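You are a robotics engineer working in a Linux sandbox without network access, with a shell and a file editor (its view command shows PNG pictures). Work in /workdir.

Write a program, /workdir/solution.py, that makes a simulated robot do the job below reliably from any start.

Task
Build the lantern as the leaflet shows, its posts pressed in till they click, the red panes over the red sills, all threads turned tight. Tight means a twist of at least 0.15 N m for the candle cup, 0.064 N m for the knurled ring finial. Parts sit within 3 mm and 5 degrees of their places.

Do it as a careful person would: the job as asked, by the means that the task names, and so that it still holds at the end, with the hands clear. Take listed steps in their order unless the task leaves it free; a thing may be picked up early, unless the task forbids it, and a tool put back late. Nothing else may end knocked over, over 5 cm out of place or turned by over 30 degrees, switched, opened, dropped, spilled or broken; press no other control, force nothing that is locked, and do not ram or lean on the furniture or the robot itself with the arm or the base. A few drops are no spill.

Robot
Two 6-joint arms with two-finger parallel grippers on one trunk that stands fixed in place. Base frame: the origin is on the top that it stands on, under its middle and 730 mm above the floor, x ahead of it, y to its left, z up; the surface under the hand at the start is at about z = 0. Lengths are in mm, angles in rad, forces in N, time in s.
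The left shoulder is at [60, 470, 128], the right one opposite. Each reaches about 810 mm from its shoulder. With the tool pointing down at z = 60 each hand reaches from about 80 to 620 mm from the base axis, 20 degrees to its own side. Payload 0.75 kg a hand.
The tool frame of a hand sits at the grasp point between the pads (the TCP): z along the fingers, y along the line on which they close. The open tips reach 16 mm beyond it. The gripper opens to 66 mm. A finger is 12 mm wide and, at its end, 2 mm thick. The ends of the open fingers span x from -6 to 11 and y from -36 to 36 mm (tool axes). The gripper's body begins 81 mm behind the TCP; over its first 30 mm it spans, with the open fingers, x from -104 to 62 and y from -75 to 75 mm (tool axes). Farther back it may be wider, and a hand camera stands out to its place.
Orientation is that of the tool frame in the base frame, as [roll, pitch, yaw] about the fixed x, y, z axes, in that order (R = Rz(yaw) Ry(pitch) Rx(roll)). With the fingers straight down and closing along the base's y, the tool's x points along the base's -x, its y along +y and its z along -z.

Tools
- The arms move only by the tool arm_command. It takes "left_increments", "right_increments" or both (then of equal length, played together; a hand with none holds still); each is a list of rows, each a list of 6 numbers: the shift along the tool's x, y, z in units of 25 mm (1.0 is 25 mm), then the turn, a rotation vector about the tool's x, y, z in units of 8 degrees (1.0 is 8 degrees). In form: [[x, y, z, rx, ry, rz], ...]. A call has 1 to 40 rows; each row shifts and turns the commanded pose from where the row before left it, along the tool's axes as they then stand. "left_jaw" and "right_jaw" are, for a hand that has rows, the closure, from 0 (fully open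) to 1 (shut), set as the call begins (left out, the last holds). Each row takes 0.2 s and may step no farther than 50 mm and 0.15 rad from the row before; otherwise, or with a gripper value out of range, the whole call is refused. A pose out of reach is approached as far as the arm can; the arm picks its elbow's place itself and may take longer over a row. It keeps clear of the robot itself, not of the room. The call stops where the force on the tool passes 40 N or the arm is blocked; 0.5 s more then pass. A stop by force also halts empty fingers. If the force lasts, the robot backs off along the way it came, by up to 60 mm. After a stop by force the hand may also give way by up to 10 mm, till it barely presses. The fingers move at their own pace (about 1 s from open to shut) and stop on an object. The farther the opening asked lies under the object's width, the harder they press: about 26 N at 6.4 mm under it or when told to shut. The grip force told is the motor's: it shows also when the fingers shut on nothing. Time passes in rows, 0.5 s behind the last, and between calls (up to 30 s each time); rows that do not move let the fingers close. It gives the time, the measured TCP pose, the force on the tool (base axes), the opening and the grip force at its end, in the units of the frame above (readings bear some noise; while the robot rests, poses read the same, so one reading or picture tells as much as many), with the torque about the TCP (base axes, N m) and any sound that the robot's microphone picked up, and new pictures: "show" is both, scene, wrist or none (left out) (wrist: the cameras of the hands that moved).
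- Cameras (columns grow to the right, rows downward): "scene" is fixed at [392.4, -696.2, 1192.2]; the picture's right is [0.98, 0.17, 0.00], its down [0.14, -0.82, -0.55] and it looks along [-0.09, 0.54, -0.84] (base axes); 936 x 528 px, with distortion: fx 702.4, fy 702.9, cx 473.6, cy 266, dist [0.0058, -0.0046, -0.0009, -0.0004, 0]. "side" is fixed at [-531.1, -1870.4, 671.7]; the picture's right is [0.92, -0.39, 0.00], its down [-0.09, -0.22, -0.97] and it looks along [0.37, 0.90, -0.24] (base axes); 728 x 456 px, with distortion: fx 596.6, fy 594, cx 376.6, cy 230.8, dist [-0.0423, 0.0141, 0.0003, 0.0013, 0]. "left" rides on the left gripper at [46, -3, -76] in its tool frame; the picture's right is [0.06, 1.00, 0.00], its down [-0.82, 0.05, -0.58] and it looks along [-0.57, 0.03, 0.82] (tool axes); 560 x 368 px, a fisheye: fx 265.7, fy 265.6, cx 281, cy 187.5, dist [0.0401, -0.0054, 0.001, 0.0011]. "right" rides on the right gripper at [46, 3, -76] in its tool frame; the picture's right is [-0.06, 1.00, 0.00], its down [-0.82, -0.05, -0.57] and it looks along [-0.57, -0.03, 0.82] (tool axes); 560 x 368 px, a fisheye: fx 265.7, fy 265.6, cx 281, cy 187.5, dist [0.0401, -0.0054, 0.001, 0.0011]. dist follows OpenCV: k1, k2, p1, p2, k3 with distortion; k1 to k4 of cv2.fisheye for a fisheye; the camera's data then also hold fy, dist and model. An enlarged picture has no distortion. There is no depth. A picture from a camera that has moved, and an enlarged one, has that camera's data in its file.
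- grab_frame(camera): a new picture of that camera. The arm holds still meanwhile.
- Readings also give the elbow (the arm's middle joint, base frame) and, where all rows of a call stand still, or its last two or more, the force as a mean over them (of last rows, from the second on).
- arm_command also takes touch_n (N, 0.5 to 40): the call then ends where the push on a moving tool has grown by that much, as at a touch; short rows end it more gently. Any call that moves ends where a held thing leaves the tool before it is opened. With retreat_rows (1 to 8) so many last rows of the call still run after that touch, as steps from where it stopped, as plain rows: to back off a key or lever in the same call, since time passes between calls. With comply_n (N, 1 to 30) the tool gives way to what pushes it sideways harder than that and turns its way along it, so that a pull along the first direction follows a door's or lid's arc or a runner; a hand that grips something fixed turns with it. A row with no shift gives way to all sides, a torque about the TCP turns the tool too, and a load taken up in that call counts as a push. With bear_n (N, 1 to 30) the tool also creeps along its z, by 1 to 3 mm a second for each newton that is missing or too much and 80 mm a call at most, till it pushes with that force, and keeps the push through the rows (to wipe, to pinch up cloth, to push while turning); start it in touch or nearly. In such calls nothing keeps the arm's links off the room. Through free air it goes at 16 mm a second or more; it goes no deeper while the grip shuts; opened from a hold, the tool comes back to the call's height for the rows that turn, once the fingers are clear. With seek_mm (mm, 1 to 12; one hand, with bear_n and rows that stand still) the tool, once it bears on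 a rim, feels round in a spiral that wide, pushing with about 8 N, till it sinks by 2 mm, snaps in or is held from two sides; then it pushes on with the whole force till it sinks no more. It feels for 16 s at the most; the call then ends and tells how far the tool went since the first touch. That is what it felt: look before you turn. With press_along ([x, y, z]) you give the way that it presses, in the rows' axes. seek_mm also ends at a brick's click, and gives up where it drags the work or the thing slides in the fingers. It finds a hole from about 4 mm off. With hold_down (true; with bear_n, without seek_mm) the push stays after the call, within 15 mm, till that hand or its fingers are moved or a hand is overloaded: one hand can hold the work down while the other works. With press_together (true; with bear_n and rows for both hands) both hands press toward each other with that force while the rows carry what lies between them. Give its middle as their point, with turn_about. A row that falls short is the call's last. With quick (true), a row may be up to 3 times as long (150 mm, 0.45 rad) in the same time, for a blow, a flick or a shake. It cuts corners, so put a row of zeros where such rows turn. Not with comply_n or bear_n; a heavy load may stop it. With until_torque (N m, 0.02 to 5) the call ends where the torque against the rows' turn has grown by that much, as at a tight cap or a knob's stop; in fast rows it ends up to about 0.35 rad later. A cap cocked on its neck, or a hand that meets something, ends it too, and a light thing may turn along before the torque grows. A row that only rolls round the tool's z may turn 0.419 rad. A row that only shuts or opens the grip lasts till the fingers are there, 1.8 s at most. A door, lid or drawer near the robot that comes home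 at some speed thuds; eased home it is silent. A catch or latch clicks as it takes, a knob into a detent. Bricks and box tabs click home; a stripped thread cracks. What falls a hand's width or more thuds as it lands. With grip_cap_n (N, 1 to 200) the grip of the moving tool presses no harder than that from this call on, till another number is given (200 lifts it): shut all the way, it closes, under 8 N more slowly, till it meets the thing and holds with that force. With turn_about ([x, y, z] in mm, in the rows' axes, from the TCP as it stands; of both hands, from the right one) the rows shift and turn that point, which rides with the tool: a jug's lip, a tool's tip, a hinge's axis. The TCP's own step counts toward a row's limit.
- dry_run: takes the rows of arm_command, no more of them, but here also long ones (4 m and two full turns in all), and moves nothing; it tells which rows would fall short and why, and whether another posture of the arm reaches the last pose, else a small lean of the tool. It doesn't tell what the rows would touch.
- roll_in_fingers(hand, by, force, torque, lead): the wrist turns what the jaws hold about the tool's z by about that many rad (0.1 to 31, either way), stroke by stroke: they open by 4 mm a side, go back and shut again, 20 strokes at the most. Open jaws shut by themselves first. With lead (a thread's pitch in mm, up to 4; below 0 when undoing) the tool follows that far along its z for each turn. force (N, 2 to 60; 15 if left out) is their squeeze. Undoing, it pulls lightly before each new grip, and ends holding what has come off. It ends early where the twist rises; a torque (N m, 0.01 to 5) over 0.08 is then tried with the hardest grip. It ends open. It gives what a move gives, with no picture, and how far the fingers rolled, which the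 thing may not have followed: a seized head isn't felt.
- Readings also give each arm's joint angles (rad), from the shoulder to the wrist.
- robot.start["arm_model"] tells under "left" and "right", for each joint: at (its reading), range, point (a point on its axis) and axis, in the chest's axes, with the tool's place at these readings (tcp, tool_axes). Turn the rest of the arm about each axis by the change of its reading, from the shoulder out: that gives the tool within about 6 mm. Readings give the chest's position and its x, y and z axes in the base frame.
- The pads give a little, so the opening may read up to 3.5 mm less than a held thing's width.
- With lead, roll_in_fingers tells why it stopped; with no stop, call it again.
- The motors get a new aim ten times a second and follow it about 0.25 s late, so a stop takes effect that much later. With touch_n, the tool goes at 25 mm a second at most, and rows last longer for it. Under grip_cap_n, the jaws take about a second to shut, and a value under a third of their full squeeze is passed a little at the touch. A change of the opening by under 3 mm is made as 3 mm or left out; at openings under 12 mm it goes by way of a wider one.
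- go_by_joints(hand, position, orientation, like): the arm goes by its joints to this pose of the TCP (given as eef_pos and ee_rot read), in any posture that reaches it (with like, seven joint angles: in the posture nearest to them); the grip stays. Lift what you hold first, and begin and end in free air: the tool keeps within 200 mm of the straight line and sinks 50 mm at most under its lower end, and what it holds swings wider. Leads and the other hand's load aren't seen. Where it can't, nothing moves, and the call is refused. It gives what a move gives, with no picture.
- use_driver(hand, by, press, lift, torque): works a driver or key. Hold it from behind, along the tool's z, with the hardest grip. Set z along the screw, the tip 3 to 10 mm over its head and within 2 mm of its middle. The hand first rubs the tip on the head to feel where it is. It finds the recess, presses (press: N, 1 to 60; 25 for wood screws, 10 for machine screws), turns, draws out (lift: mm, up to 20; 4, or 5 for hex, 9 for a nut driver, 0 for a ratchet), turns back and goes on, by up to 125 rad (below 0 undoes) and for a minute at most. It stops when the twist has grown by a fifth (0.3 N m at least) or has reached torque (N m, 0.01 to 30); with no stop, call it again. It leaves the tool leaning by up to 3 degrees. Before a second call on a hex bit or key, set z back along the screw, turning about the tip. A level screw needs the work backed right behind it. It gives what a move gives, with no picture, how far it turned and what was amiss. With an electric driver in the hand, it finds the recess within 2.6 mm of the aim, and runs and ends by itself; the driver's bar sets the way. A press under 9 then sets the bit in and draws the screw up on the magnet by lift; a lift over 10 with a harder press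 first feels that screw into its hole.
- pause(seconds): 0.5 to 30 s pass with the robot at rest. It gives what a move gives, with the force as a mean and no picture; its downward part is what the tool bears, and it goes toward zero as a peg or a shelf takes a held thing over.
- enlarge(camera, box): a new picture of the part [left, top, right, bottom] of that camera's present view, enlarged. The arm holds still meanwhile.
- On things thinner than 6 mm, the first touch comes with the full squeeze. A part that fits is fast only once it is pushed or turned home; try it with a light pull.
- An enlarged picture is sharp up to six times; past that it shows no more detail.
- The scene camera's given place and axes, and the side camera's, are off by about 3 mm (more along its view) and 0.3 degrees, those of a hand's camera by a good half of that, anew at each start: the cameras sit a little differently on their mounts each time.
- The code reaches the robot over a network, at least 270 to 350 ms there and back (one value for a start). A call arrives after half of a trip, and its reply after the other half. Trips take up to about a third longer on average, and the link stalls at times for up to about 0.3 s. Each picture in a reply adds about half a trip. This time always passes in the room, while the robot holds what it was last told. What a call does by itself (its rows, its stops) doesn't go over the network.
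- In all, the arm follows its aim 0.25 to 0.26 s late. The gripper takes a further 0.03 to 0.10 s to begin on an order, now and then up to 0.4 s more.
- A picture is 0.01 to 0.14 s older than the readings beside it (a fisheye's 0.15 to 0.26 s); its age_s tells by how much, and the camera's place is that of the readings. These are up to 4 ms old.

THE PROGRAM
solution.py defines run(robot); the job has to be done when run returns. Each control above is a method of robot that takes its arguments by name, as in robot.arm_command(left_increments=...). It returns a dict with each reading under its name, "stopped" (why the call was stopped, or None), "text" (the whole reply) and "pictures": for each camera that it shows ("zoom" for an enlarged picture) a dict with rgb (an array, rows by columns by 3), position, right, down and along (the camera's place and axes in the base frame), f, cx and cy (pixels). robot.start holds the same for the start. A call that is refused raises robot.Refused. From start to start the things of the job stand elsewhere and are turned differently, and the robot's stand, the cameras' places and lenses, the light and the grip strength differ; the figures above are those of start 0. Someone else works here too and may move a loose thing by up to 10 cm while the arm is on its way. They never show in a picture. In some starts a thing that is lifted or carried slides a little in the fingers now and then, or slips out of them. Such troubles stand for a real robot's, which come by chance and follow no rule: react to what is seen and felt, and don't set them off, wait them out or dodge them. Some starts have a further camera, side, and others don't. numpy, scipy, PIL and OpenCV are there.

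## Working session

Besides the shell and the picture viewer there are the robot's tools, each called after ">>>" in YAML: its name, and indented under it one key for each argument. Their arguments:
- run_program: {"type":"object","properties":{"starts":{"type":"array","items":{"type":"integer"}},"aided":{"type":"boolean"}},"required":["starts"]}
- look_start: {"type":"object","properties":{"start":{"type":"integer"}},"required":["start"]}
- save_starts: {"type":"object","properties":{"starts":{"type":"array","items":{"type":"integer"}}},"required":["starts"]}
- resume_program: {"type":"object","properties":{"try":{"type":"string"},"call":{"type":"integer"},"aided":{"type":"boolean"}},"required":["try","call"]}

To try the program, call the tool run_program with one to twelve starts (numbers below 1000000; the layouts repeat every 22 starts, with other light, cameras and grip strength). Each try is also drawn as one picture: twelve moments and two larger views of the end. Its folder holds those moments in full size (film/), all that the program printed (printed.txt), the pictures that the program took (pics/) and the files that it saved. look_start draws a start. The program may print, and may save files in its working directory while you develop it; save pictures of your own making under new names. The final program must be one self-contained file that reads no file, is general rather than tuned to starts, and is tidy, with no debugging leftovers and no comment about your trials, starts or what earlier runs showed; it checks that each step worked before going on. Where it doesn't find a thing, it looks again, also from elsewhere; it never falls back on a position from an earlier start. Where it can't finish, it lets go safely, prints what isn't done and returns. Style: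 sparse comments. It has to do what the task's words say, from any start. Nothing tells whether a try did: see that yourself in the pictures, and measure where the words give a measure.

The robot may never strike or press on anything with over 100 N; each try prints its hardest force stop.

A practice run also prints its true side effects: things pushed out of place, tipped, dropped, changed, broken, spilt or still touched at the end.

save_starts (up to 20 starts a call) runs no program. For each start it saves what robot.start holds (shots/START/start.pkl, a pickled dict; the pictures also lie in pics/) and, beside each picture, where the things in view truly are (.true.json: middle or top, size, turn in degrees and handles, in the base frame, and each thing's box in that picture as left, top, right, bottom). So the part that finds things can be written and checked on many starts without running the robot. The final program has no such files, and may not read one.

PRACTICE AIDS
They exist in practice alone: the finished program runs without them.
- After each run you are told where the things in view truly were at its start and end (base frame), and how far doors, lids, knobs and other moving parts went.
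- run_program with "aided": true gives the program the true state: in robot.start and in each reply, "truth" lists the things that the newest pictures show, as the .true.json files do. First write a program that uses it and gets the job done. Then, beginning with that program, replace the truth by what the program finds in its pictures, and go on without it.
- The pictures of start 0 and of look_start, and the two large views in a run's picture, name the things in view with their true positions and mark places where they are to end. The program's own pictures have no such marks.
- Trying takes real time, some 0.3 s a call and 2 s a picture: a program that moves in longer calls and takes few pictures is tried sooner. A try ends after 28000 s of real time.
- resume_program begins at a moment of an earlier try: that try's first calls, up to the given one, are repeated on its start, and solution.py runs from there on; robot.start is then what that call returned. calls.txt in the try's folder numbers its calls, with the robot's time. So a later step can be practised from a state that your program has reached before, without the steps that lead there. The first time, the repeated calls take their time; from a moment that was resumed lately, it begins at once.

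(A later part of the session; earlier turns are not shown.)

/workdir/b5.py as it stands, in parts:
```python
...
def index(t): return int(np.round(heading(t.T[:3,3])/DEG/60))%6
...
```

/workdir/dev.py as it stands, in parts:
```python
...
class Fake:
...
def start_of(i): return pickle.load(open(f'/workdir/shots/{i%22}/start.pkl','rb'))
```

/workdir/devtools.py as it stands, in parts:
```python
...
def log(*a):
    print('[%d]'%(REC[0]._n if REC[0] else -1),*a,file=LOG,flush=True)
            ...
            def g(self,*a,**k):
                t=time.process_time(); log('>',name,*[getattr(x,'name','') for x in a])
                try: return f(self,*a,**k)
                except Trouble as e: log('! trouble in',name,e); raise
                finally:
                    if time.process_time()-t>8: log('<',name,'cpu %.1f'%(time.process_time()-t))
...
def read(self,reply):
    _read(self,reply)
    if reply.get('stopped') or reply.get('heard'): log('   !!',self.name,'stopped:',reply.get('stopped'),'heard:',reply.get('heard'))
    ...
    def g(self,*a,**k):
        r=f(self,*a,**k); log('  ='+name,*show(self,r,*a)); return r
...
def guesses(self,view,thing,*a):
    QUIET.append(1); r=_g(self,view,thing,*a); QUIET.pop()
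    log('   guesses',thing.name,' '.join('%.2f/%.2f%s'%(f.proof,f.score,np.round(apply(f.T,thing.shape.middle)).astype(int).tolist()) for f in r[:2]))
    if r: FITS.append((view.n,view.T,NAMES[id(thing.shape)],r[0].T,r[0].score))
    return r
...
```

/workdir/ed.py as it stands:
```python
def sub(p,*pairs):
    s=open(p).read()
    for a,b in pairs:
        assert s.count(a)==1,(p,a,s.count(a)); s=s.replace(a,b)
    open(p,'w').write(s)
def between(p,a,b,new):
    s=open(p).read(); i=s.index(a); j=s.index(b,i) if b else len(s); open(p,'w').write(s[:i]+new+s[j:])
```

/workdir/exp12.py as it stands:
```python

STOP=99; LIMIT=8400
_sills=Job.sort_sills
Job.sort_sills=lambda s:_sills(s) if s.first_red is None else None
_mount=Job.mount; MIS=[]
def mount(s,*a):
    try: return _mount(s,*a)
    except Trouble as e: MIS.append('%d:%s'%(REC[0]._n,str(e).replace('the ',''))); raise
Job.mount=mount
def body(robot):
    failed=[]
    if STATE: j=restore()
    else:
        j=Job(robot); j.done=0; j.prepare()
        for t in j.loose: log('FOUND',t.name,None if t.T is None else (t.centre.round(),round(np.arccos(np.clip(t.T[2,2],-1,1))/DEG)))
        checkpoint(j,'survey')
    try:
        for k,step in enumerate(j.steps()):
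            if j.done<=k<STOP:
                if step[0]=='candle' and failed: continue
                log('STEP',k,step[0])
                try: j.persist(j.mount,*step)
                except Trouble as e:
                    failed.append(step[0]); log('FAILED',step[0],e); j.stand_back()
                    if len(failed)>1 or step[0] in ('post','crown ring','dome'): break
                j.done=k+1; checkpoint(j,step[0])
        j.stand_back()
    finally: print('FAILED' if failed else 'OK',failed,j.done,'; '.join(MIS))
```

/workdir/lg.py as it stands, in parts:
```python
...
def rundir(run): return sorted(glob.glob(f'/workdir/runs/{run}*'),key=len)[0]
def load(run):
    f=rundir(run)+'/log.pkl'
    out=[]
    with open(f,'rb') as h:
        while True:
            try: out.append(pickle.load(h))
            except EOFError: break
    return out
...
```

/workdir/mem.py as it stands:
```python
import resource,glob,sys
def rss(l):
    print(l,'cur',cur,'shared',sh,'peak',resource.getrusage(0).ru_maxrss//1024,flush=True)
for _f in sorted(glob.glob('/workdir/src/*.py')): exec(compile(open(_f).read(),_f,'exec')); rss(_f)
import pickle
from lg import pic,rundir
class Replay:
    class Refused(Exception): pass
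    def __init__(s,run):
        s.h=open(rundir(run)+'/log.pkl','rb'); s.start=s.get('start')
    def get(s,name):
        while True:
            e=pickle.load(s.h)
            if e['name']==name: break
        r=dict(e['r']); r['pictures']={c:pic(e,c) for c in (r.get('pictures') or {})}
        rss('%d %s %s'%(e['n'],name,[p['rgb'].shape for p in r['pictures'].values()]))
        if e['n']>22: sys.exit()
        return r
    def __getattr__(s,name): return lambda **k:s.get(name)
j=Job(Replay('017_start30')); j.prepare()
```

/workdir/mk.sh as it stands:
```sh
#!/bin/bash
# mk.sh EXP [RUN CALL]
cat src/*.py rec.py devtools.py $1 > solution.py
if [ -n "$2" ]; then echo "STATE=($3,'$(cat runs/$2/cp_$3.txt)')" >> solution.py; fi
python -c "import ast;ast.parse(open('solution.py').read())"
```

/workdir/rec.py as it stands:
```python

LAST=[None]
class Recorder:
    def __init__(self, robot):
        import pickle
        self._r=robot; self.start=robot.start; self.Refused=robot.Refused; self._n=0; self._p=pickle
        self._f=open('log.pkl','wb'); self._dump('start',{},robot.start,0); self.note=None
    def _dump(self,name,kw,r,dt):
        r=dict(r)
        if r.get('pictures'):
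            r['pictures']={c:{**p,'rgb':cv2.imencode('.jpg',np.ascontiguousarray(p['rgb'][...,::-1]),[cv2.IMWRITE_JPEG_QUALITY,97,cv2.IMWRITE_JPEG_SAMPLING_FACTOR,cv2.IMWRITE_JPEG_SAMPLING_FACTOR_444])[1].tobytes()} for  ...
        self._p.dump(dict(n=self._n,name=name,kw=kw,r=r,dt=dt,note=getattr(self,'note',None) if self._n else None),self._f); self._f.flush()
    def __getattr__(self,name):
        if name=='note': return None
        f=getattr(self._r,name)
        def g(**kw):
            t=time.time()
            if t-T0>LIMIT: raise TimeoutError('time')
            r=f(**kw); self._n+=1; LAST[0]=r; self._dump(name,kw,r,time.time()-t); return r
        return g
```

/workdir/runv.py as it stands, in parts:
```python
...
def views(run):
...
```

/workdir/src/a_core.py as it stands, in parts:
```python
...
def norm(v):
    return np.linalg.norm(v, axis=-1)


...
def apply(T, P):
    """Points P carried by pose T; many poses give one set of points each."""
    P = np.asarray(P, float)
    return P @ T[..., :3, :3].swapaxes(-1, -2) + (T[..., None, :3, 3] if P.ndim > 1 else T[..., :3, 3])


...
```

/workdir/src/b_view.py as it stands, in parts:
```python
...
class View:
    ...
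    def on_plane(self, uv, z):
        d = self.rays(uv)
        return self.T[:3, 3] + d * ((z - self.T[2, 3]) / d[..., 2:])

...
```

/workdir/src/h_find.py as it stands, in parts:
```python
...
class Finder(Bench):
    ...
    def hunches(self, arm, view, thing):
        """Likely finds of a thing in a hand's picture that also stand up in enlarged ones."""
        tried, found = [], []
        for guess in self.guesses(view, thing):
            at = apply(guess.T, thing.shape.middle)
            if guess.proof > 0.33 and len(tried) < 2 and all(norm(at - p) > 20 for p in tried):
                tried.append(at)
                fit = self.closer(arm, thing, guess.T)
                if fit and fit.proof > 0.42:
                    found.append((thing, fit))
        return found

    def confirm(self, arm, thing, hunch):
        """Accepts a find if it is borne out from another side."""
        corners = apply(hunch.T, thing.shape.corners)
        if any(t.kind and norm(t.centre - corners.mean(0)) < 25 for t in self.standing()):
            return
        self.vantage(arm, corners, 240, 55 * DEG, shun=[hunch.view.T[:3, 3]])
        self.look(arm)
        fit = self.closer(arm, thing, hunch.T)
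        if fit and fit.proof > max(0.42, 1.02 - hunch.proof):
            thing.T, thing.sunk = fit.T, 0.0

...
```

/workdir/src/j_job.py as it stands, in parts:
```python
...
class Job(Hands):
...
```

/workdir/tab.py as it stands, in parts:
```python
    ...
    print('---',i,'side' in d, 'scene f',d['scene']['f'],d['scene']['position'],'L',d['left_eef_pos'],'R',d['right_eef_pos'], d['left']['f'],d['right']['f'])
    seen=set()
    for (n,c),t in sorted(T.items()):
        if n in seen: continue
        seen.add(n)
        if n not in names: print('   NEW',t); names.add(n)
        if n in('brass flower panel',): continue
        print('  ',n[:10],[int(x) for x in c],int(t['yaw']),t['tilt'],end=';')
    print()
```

```bash
cd /workdir && ls runs/01[3-7]*/fits.pkl; cat runv.py; cat lg.py; grep -E "guesses|FOUND|confirm" runs/017_start30/log.txt | head -50 | cut -c1-150; df -h /workdir | tail -1
```

```text
runs/013_start0/fits.pkl
runs/013_start1/fits.pkl
runs/013_start11/fits.pkl
runs/013_start14/fits.pkl
runs/013_start16/fits.pkl
runs/013_start2/fits.pkl
runs/013_start3/fits.pkl
runs/013_start6/fits.pkl
runs/013_start7/fits.pkl
runs/013_start9/fits.pkl
runs/014_start10/fits.pkl
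runs/015_start10/fits.pkl
runs/016_start10/fits.pkl
runs/016_start12/fits.pkl
runs/016_start21/fits.pkl
runs/017_start30/fits.pkl
runs/017_start31/fits.pkl
from dev import *
def views(run):
    L={e['n']:e for e in load(run)}; V,F=pickle.load(open(rundir(run)+'/fits.pkl','rb')); out={}
    for n,T,bl,th in V:
        v=View(pic(L[n])); v.T=T; v.blockers=[(eval(s),U,m) for s,U,m in bl]; v.n=n; v.zoom=L[n]['name']=='enlarge'; v.cam=L[n]['kw']['camera']
        v.things=[]
        for name,s,U,firm,placed in th:
            t=Thing(name,eval(s),U,None,firm); t.placed=placed; v.things.append(t)
        v.fits=[(eval(s),U,sc) for m,_,s,U,sc in F if m==n]; out[n]=v
    return out
def show(run,ns=None,cols=3,w=560,plain=False,out='v/a.png',kit=True):
    V=views(run); ims=[]; ns=[n for n in (ns or V) if n in V]
    for n in ns:
        v=V[n]; k=w/v.size[0]
        if plain: im=v.rgb[...,::-1].copy()
        else:
            fs=[(s,U) for s,U,_ in v.fits]; known=[(t.shape,t.T) for t in v.things if not any(t.shape is s and norm(t.T[:3,3]-U[:3,3])<30 for s,U in fs)]
            im=draw(v,known if kit else [],fs,k,step=7,col=(0,255,0))
            for s,U in fs:
                P,D,_=outline(v,s,U,known,4)
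                for p in (v.project(P)+.5)*k-.5: cv2.circle(im,(int(p[0]*16),int(p[1]*16)),10,(255,0,255),-1,cv2.LINE_AA,4)
        ims.append(im)
    mont(out,ims,cols,w,labels=ns)
if __name__=='__main__':
    a=sys.argv; show(a[1],eval(a[2]) if len(a)>2 else None,**(eval('dict(%s)'%a[3]) if len(a)>3 else {}))
import pickle,cv2,numpy as np,glob
def rundir(run): return sorted(glob.glob(f'/workdir/runs/{run}*'),key=len)[0]
def load(run):
    f=rundir(run)+'/log.pkl'
    out=[]
    with open(f,'rb') as h:
        while True:
            try: out.append(pickle.load(h))
            except EOFError: break
    return out
def pic(e,c=None):
    ps=e['r']['pictures']; p=dict(ps[c or list(ps)[0]])
    p['rgb']=cv2.imdecode(np.frombuffer(p['rgb'],np.uint8),1)[...,::-1].copy(); return p
[5]    guesses dome 0.79/0.86[532, 459, 55] 0.78/0.87[532, 459, 55]
[6]    guesses dome 0.72/0.81[531, 459, 57] 0.72/0.82[531, 459, 57]
[7]    guesses dome 0.34/0.41[375, 97, 62] 0.32/0.48[387, 95, 62]
[7]    guesses crown ring 0.91/0.97[444, 260, 14] 0.91/0.96[444, 260, 15]
[8]    guesses crown ring 0.92/0.97[445, 260, 15] 0.92/0.97[445, 260, 15]
[9]    guesses crown ring 
[9]    guesses candle 0.39/0.62[593, 477, 19] 0.30/0.45[582, 473, 22]
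[10]    guesses candle 0.23/0.27[590, 468, 19] 0.19/0.29[596, 478, 15]
[10]    guesses candle cup 0.57/0.67[585, 465, 18] 0.51/0.64[582, 479, 18]
[11]    guesses candle cup 0.19/0.25[587, 465, 16] 0.19/0.24[586, 465, 18]
[12]    guesses candle cup 0.23/0.29[582, 465, 16] 0.23/0.41[561, 446, 19]
[12]    guesses finial 0.52/0.73[510, 441, 19] 0.43/0.58[380, 155, 31]
[13]    guesses finial 0.32/0.41[518, 430, 23] 0.32/0.38[500, 444, 19]
[14]    guesses finial 0.33/0.42[376, 151, 28] 0.31/0.37[383, 146, 26]
[14] > confirm left crown ring 
[17]    guesses crown ring 0.94/0.96[444, 260, 15] 0.94/0.96[444, 260, 15]
[17] > confirm left dome 
[20]    guesses dome 0.86/0.91[532, 458, 54] 0.86/0.91[532, 458, 54]
[22]    guesses candle 0.37/0.51[224, 498, 23] 0.35/0.46[221, 505, 25]
[23]    guesses candle 0.32/0.41[221, 503, 32] 0.26/0.30[215, 514, 13]
[23]    guesses candle cup 0.57/0.67[207, 510, 19] 0.56/0.68[214, 507, 16]
[24]    guesses candle cup 0.85/0.88[216, 507, 18] 0.57/0.69[208, 512, 23]
[24]    guesses finial 0.28/0.48[208, 506, 10] 0.27/0.42[202, 467, 19]
[24] > confirm left candle cup 
[27]    guesses candle cup 0.89/0.90[214, 508, 19] 0.69/0.79[221, 506, 21]
[29]    guesses candle 0.37/0.57[259, -84, 30] 0.35/0.47[247, 6, 27]
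[30]    guesses candle 0.10/0.39[260, -98, 29] 0.09/0.37[259, -93, 29]
[31]    guesses candle 0.27/0.33[261, 5, 27] 0.26/0.33[247, 6, 27]
[31]    guesses finial 0.63/0.83[256, 8, 22] 0.52/0.75[256, 8, 21]
[32]    guesses finial 0.66/0.73[256, 6, 20] 0.62/0.71[256, 6, 20]
[33]    guesses finial 0.36/0.41[258, 21, 34] 0.34/0.43[255, 18, 32]
[33] > confirm left finial 
[36]    guesses finial 0.54/0.65[256, 5, 22] 0.54/0.65[256, 5, 22]
[38]    guesses candle 0.11/0.39[218, -280, 17]
[40]    guesses candle 0.45/1.00[193, -284, 18] 0.43/0.94[192, -286, 18]
[41]    guesses candle 0.81/0.99[195, -283, 18] 0.44/0.72[194, -283, 18]
[41] > confirm right candle 
[44]    guesses candle 0.62/0.80[193, -284, 20] 0.61/0.80[193, -284, 20]
[62] FOUND dome (array([532., 458.,  54.]), 7)
[62] FOUND crown ring (array([444., 260.,  15.]), 0)
[62] FOUND candle (array([ 193., -284.,   20.]), 90)
[62] FOUND candle cup (array([214., 508.,  19.]), 0)
[62] FOUND finial (array([182.,  -0.,  10.]), 104)
/dev/vda        252G  2.5G   79G   4% /
```

```bash
cd /workdir && export OMP_NUM_THREADS=1 OPENBLAS_NUM_THREADS=1 && cat > b7.py <<'EOF'
from runv import *
import re
out=[]
for run in sys.argv[2:]:
    try: V=views(run)
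    except Exception as e: print(run,'skip',repr(e)[:60]); continue
    i=int(run.split('start')[1]); j=Job(Fake(start_of(i)))
    G=[(int(m[1]),m[2].strip(),m[3]) for m in re.finditer(r'\[(\d+)\] +guesses ([a-z ]+)(.*)',open(rundir(run)+'/log.txt').read())]
    G=[g for g in G if g[0]<130]
    true={}
    for n in sorted(V):
        for t in V[n].things: true.setdefault(t.name,t.centre)
    for n,name,old in G:
        if n not in V or name not in true or not old: continue
        v=V[n]; thing=[t for t in j.loose if t.name==name][0]; j.things=v.things+[thing]
        t0=time.time()
        if v.zoom: at=v.on_plane(v.size/2,true[name][2]); r=j.guesses(v,thing,[at],30)
        else: r=j.guesses(v,thing)
        ok=[norm(apply(f.T,thing.shape.middle)-true[name])<14 for f in r]
        right=[f for f,o in zip(r,ok) if o]; wrong=[f for f,o in zip(r,ok) if not o and norm(apply(f.T,thing.shape.middle)-true[name])>30]
        oldok=norm(np.array(eval(old[old.index('['):old.index(']')+1]))-true[name])<14
        out.append((run,n,name,v.zoom,right and (right[0].proof,right[0].score),wrong and (wrong[0].proof,wrong[0].score),oldok,float(old[:4]),time.time()-t0))
    pickle.dump(out,open(sys.argv[1],'wb'))
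EOF
(timeout 560 python b7.py /tmp/g1.pkl 017_start30 017_start31 016_start10 016_start12 016_start21 013_start0 013_start1 013_start11 > o1.txt 2>&1 & timeout 560 python b7.py /tmp/g2.pkl 013_start14 013_start16 013_start2 013_start3 013_start6 013_start7 013_start9 > o2.txt 2>&1; wait; cat o1.txt o2.txt); python - <<'EOF'
import pickle,numpy as np
R=pickle.load(open('/tmp/g1.pkl','rb'))
try: R+=pickle.load(open('/tmp/g2.pkl','rb'))
except Exception: pass
print(len(R),sum(r[-1] for r in R))
for name in ('dome','crown ring','candle','candle cup','finial'):
  for z in (False,True):
    S=[r for r in R if r[2]==name and r[3]==z]
    print(name,'zoom' if z else 'wide','RIGHT',np.sort([r[4][0] for r in S if r[4]]).round(2)[:9],'WRONG',np.sort([r[5][0] for r in S if r[5]]).round(2)[-6:],'missed',[(r[0][-7:],r[1],r[7]) for r in S if r[6] and not r[4]])
EOF
```

```text
126 121.97450137138367
dome wide RIGHT [0.64 0.75 0.78 0.79 0.84] WRONG [0.36 0.44 0.44 0.45 0.46] missed []
dome zoom RIGHT [0.29 0.89] WRONG [0.2  0.21 0.21 0.24 0.24 0.29] missed [('start30', 6, 0.72), ('start31', 6, 0.74), ('start10', 5, 0.65), ('start12', 5, 0.83), ('start21', 5, 0.77)]
crown ring wide RIGHT [] WRONG [] missed []
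crown ring zoom RIGHT [0.35 0.36 0.36 0.39 0.62 0.89 0.92 0.93] WRONG [0.15 0.16 0.2  0.21 0.23 0.26] missed [('start30', 7, 0.91), ('start10', 5, 0.78), ('start12', 5, 0.91), ('start21', 5, 0.85)]
candle wide RIGHT [0.19 0.43 0.45 0.52 0.58] WRONG [0.33 0.35 0.35 0.38 0.44 0.45] missed []
candle zoom RIGHT [0.59 0.63 0.64 0.68 0.68 0.72 0.81] WRONG [0.33 0.35 0.43 0.44 0.45 0.46] missed []
candle cup wide RIGHT [0.51] WRONG [0.24 0.31] missed []
candle cup zoom RIGHT [0.88 0.88 0.9  0.9  0.9  0.91 0.91 0.93] WRONG [0.23 0.24 0.25 0.26 0.28 0.29] missed [('start21', 11, 0.56)]
finial wide RIGHT [0.52] WRONG [0.23] missed []
finial zoom RIGHT [0.22 0.43 0.5  0.51 0.51 0.51 0.54 0.55 0.55] WRONG [0.25 0.26 0.27 0.28 0.29 0.3 ] missed [('start10', 18, 0.45), ('start21', 22, 0.45)]
```

```bash
cd /workdir && export OMP_NUM_THREADS=1 OPENBLAS_NUM_THREADS=1 && python - <<'EOF'
from ed import *
sub('b7.py',("""    for n,name,old in G:
        if n not in V or name not in true or not old: continue
""","""    seen=set()
    for n,name,old in G:
        if n not in V or name not in true: continue
        if V[n].zoom and n in seen: n=max(m for m in V if m<n and not V[m].zoom)
        seen.add(n)
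        if not old: continue
"""))
EOF
(timeout 560 python b7.py /tmp/g1.pkl 017_start30 017_start31 016_start10 > o1.txt 2>&1 & timeout 560 python b7.py /tmp/g2.pkl 016_start12 016_start21 014_start10 > o2.txt 2>&1; wait; cat o1.txt o2.txt); cat > /tmp/rep.py <<'EOF'
import pickle,numpy as np
R=pickle.load(open('/tmp/g1.pkl','rb'))+pickle.load(open('/tmp/g2.pkl','rb'))
print(len(R),sum(r[-1] for r in R))
f=lambda L:' '.join('%.2f/%.2f'%x for x in L)
for name in ('dome','crown ring','candle','candle cup','finial'):
  for z in (False,True):
    S=[r for r in R if r[2]==name and r[3]==z]
    print(name,'zoom' if z else 'wide','RIGHT',f(sorted([r[4] for r in S if r[4]])[:8]),'WRONG',f(sorted([r[5] for r in S if r[5]])[-5:]),'missed',[(r[0][-7:],r[1],r[7]) for r in S if r[6] and not r[4]])
EOF
python /tmp/rep.py
```

```text
Traceback (most recent call last):
  File "/workdir/b7.py", line 19, in <module>
    v=V[n]; thing=[t for t in j.loose if t.name==name][0]; j.things=v.things+[thing]
                  ~~~~~~~~~~~~~~~~~~~~~~~~~~~~~~~~~~~~^^^
IndexError: list index out of range
126 164.39048194885254
dome wide RIGHT 0.64/0.74 0.75/0.84 0.78/0.87 0.79/0.87 0.84/0.89 WRONG 0.36/0.40 0.44/0.56 0.44/0.60 0.45/0.53 0.46/0.53 missed []
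dome zoom RIGHT 0.29/0.37 0.89/0.95 WRONG 0.21/0.26 0.21/0.29 0.24/0.27 0.24/0.34 0.29/0.34 missed [('start30', 6, 0.72), ('start31', 6, 0.74), ('start10', 5, 0.65), ('start12', 5, 0.83), ('start21', 5, 0.77)]
crown ring wide RIGHT 0.87/0.93 0.89/0.99 0.91/0.96 0.91/0.95 0.92/0.99 WRONG 0.30/0.38 0.30/0.44 0.32/0.54 0.33/0.48 0.40/0.52 missed []
crown ring zoom RIGHT 0.36/0.44 0.36/0.44 0.39/0.44 0.62/0.83 0.89/0.93 0.92/0.95 0.93/0.95 WRONG 0.15/0.24 0.16/0.24 missed []
candle wide RIGHT 0.19/0.54 0.43/0.70 0.45/1.00 0.52/0.85 0.58/0.89 WRONG 0.41/0.57 0.41/0.54 0.44/0.62 0.45/0.66 0.48/0.68 missed []
candle zoom RIGHT 0.59/0.71 0.63/0.80 0.64/0.80 0.68/0.83 0.68/0.84 0.72/0.84 0.81/0.99 WRONG 0.35/0.47 0.43/0.62 0.44/0.53 0.45/0.54 0.46/0.62 missed []
candle cup wide RIGHT 0.51/0.61 0.57/0.71 0.60/0.72 0.63/0.72 WRONG 0.38/0.63 0.42/0.62 0.48/0.62 0.50/0.59 0.55/0.66 missed []
candle cup zoom RIGHT 0.88/0.94 0.88/0.94 0.90/0.96 0.90/0.95 0.91/0.96 0.93/0.97 WRONG 0.23/0.36 0.23/0.26 0.25/0.27 0.28/0.33 0.29/0.38 missed []
finial wide RIGHT 0.22/0.50 0.30/0.54 0.43/0.69 0.51/0.76 0.51/0.75 0.52/0.69 0.56/0.75 0.58/0.79 WRONG 0.35/0.51 0.36/0.51 0.38/0.54 0.40/0.53 0.41/0.59 missed []
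finial zoom RIGHT 0.22/0.38 0.50/0.62 0.51/0.70 0.51/0.62 0.55/0.68 0.55/0.63 0.56/0.65 0.56/0.63 WRONG 0.25/0.38 0.26/0.48 0.27/0.36 0.28/0.39 0.30/0.35 missed []
```

```bash
cd /workdir && export OMP_NUM_THREADS=1 OPENBLAS_NUM_THREADS=1 && python - <<'EOF'
from ed import *
sub('src/h_find.py',("if fit and fit.proof > 0.42:","if fit and fit.proof > 0.4:"),("max(0.42, 1.02 - hunch.proof)","max(0.4, 0.94 - hunch.proof)"))
EOF
cat mem.py; python mem.py; python -m pyflakes --version; cat src/*.py > /tmp/all.py; python -m pyflakes /tmp/all.py
```

```text
import resource,glob,sys
def rss(l):
    print(l,'cur',cur,'shared',sh,'peak',resource.getrusage(0).ru_maxrss//1024,flush=True)
for _f in sorted(glob.glob('/workdir/src/*.py')): exec(compile(open(_f).read(),_f,'exec')); rss(_f)
import pickle
from lg import pic,rundir
class Replay:
    class Refused(Exception): pass
    def __init__(s,run):
        s.h=open(rundir(run)+'/log.pkl','rb'); s.start=s.get('start')
    def get(s,name):
        while True:
            e=pickle.load(s.h)
            if e['name']==name: break
        r=dict(e['r']); r['pictures']={c:pic(e,c) for c in (r.get('pictures') or {})}
        rss('%d %s %s'%(e['n'],name,[p['rgb'].shape for p in r['pictures'].values()]))
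        if e['n']>22: sys.exit()
        return r
    def __getattr__(s,name): return lambda **k:s.get(name)
j=Job(Replay('017_start30')); j.prepare()
/workdir/src/a_core.py cur 77 shared 41 peak 77
/workdir/src/b_view.py cur 77 shared 41 peak 77
/workdir/src/c_fit.py cur 79 shared 41 peak 79
/workdir/src/d_parts.py cur 83 shared 43 peak 86
/workdir/src/e_arm.py cur 83 shared 43 peak 86
/workdir/src/f_kinds.py cur 83 shared 43 peak 86
/workdir/src/g_bench.py cur 83 shared 43 peak 86
/workdir/src/h_find.py cur 83 shared 43 peak 86
/workdir/src/i_hands.py cur 84 shared 43 peak 86
/workdir/src/j_job.py cur 84 shared 43 peak 86
0 start [(528, 936, 3), (368, 560, 3), (368, 560, 3), (456, 728, 3)] cur 90 shared 45 peak 90
1 grab_frame [(528, 936, 3)] cur 93 shared 46 peak 93
2 grab_frame [(368, 560, 3)] cur 161 shared 50 peak 161
3 grab_frame [(368, 560, 3)] cur 161 shared 50 peak 167
4 arm_command [] cur 136 shared 50 peak 167
5 grab_frame [(368, 560, 3)] cur 136 shared 50 peak 167
6 enlarge [(560, 560, 3)] cur 145 shared 50 peak 167
7 enlarge [(560, 560, 3)] cur 156 shared 50 peak 167
8 enlarge [(560, 560, 3)] cur 161 shared 50 peak 167
9 enlarge [(560, 560, 3)] cur 158 shared 50 peak 176
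10 enlarge [(560, 560, 3)] cur 158 shared 50 peak 176
11 enlarge [(560, 560, 3)] cur 156 shared 50 peak 176
12 enlarge [(560, 560, 3)] cur 166 shared 50 peak 176
13 enlarge [(560, 560, 3)] cur 163 shared 50 peak 179
14 enlarge [(560, 560, 3)] cur 170 shared 50 peak 181
15 arm_command [] cur 170 shared 50 peak 181
16 grab_frame [(368, 560, 3)] cur 170 shared 50 peak 181
17 enlarge [(560, 560, 3)] cur 159 shared 50 peak 181
18 arm_command [] cur 167 shared 50 peak 181
19 grab_frame [(368, 560, 3)] cur 167 shared 50 peak 181
20 enlarge [(560, 560, 3)] cur 161 shared 50 peak 181
21 arm_command [] cur 156 shared 50 peak 181
22 grab_frame [(368, 560, 3)] cur 156 shared 50 peak 181
23 enlarge [(560, 560, 3)] cur 156 shared 50 peak 181
python3.13: No module named pyflakes
python3.13: No module named pyflakes
```

```bash
cd /workdir && cat > chk.py <<'EOF'
import ast,builtins,sys,symtable,glob,re
src=''.join(open(f).read() for f in sorted(glob.glob('src/*.py')))
top=symtable.symtable(src,'s','exec'); G={s.get_name() for s in top.get_symbols() if s.is_assigned() or s.is_imported() or s.is_namespace()}
used=set()
def walk(t):
    for s in t.get_symbols():
        if s.is_global() and s.is_referenced():
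            used.add(s.get_name())
            if s.get_name() not in G and not hasattr(builtins,s.get_name()): print('undefined',s.get_name(),'in',t.get_name())
        if t is not top and t.get_type()=='function' and s.is_local() and not s.is_referenced() and s.get_name() not in('_','self','attempt','.0') and not any(s.get_name() in [x.get_name() for x in c.get_symbols()] for c in t.get_children()): print('unused local',s.get_name(),'in',t.get_name())
    for c in t.get_children(): walk(c)
walk(top); print('unused globals',G-used)
tree=ast.parse(src); defs={n.name for n in ast.walk(tree) if isinstance(n,ast.FunctionDef)}
st={n.attr for n in ast.walk(tree) if isinstance(n,ast.Attribute) and isinstance(n.ctx,ast.Store)}; ld={n.attr for n in ast.walk(tree) if isinstance(n,ast.Attribute) and isinstance(n.ctx,ast.Load)}
nm={n.id for n in ast.walk(tree) if isinstance(n,ast.Name)}
print('unused defs',defs-ld-nm); print('unused attrs',st-ld)
print('unknown self attrs',{n.attr for n in ast.walk(tree) if isinstance(n,ast.Attribute) and isinstance(n.value,ast.Name) and n.value.id in('self','arm','job','seat','fit','view','thing','other','part')}-defs-st)
print('long lines',sum(len(l)>120 for l in src.split('\n')),'lines',src.count('\n'))
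EOF
python chk.py; ./mk.sh exp12.py
```

```text
unused local r in tube
unused local weight in tube
unused local step in samples
unused local uv in samples
unused local normal in samples
unused local spread in search
unused local at in base_shape
unused local x in pair
unused local y in pair
unused local z in pair
unused local j in cup_shape
unused local side in finger_shape
unused local z in finger_shape
unused local thick in finger_shape
unused local alike in learn
unused local at in steps
unused local step in ways
unused local at in lambda
unused local at in lambda
unused local at in lambda
unused local at in lambda
unused local at in lambda
unused local lean in lambda
unused local at in lambda
unused local but in standing
unused local Q in room
unused local view in search
unused local tools in stations
unused local width in price
unused local thing in stop_at
unused local at in stop_at
unused local found in redness
unused local top in sort_sills
unused globals {'run', 'wrap'}
unused defs {'run', 'on_plane', 'wrap'}
unused attrs set()
unknown self attrs {'ERRORS'}
long lines 15 lines 1972
```

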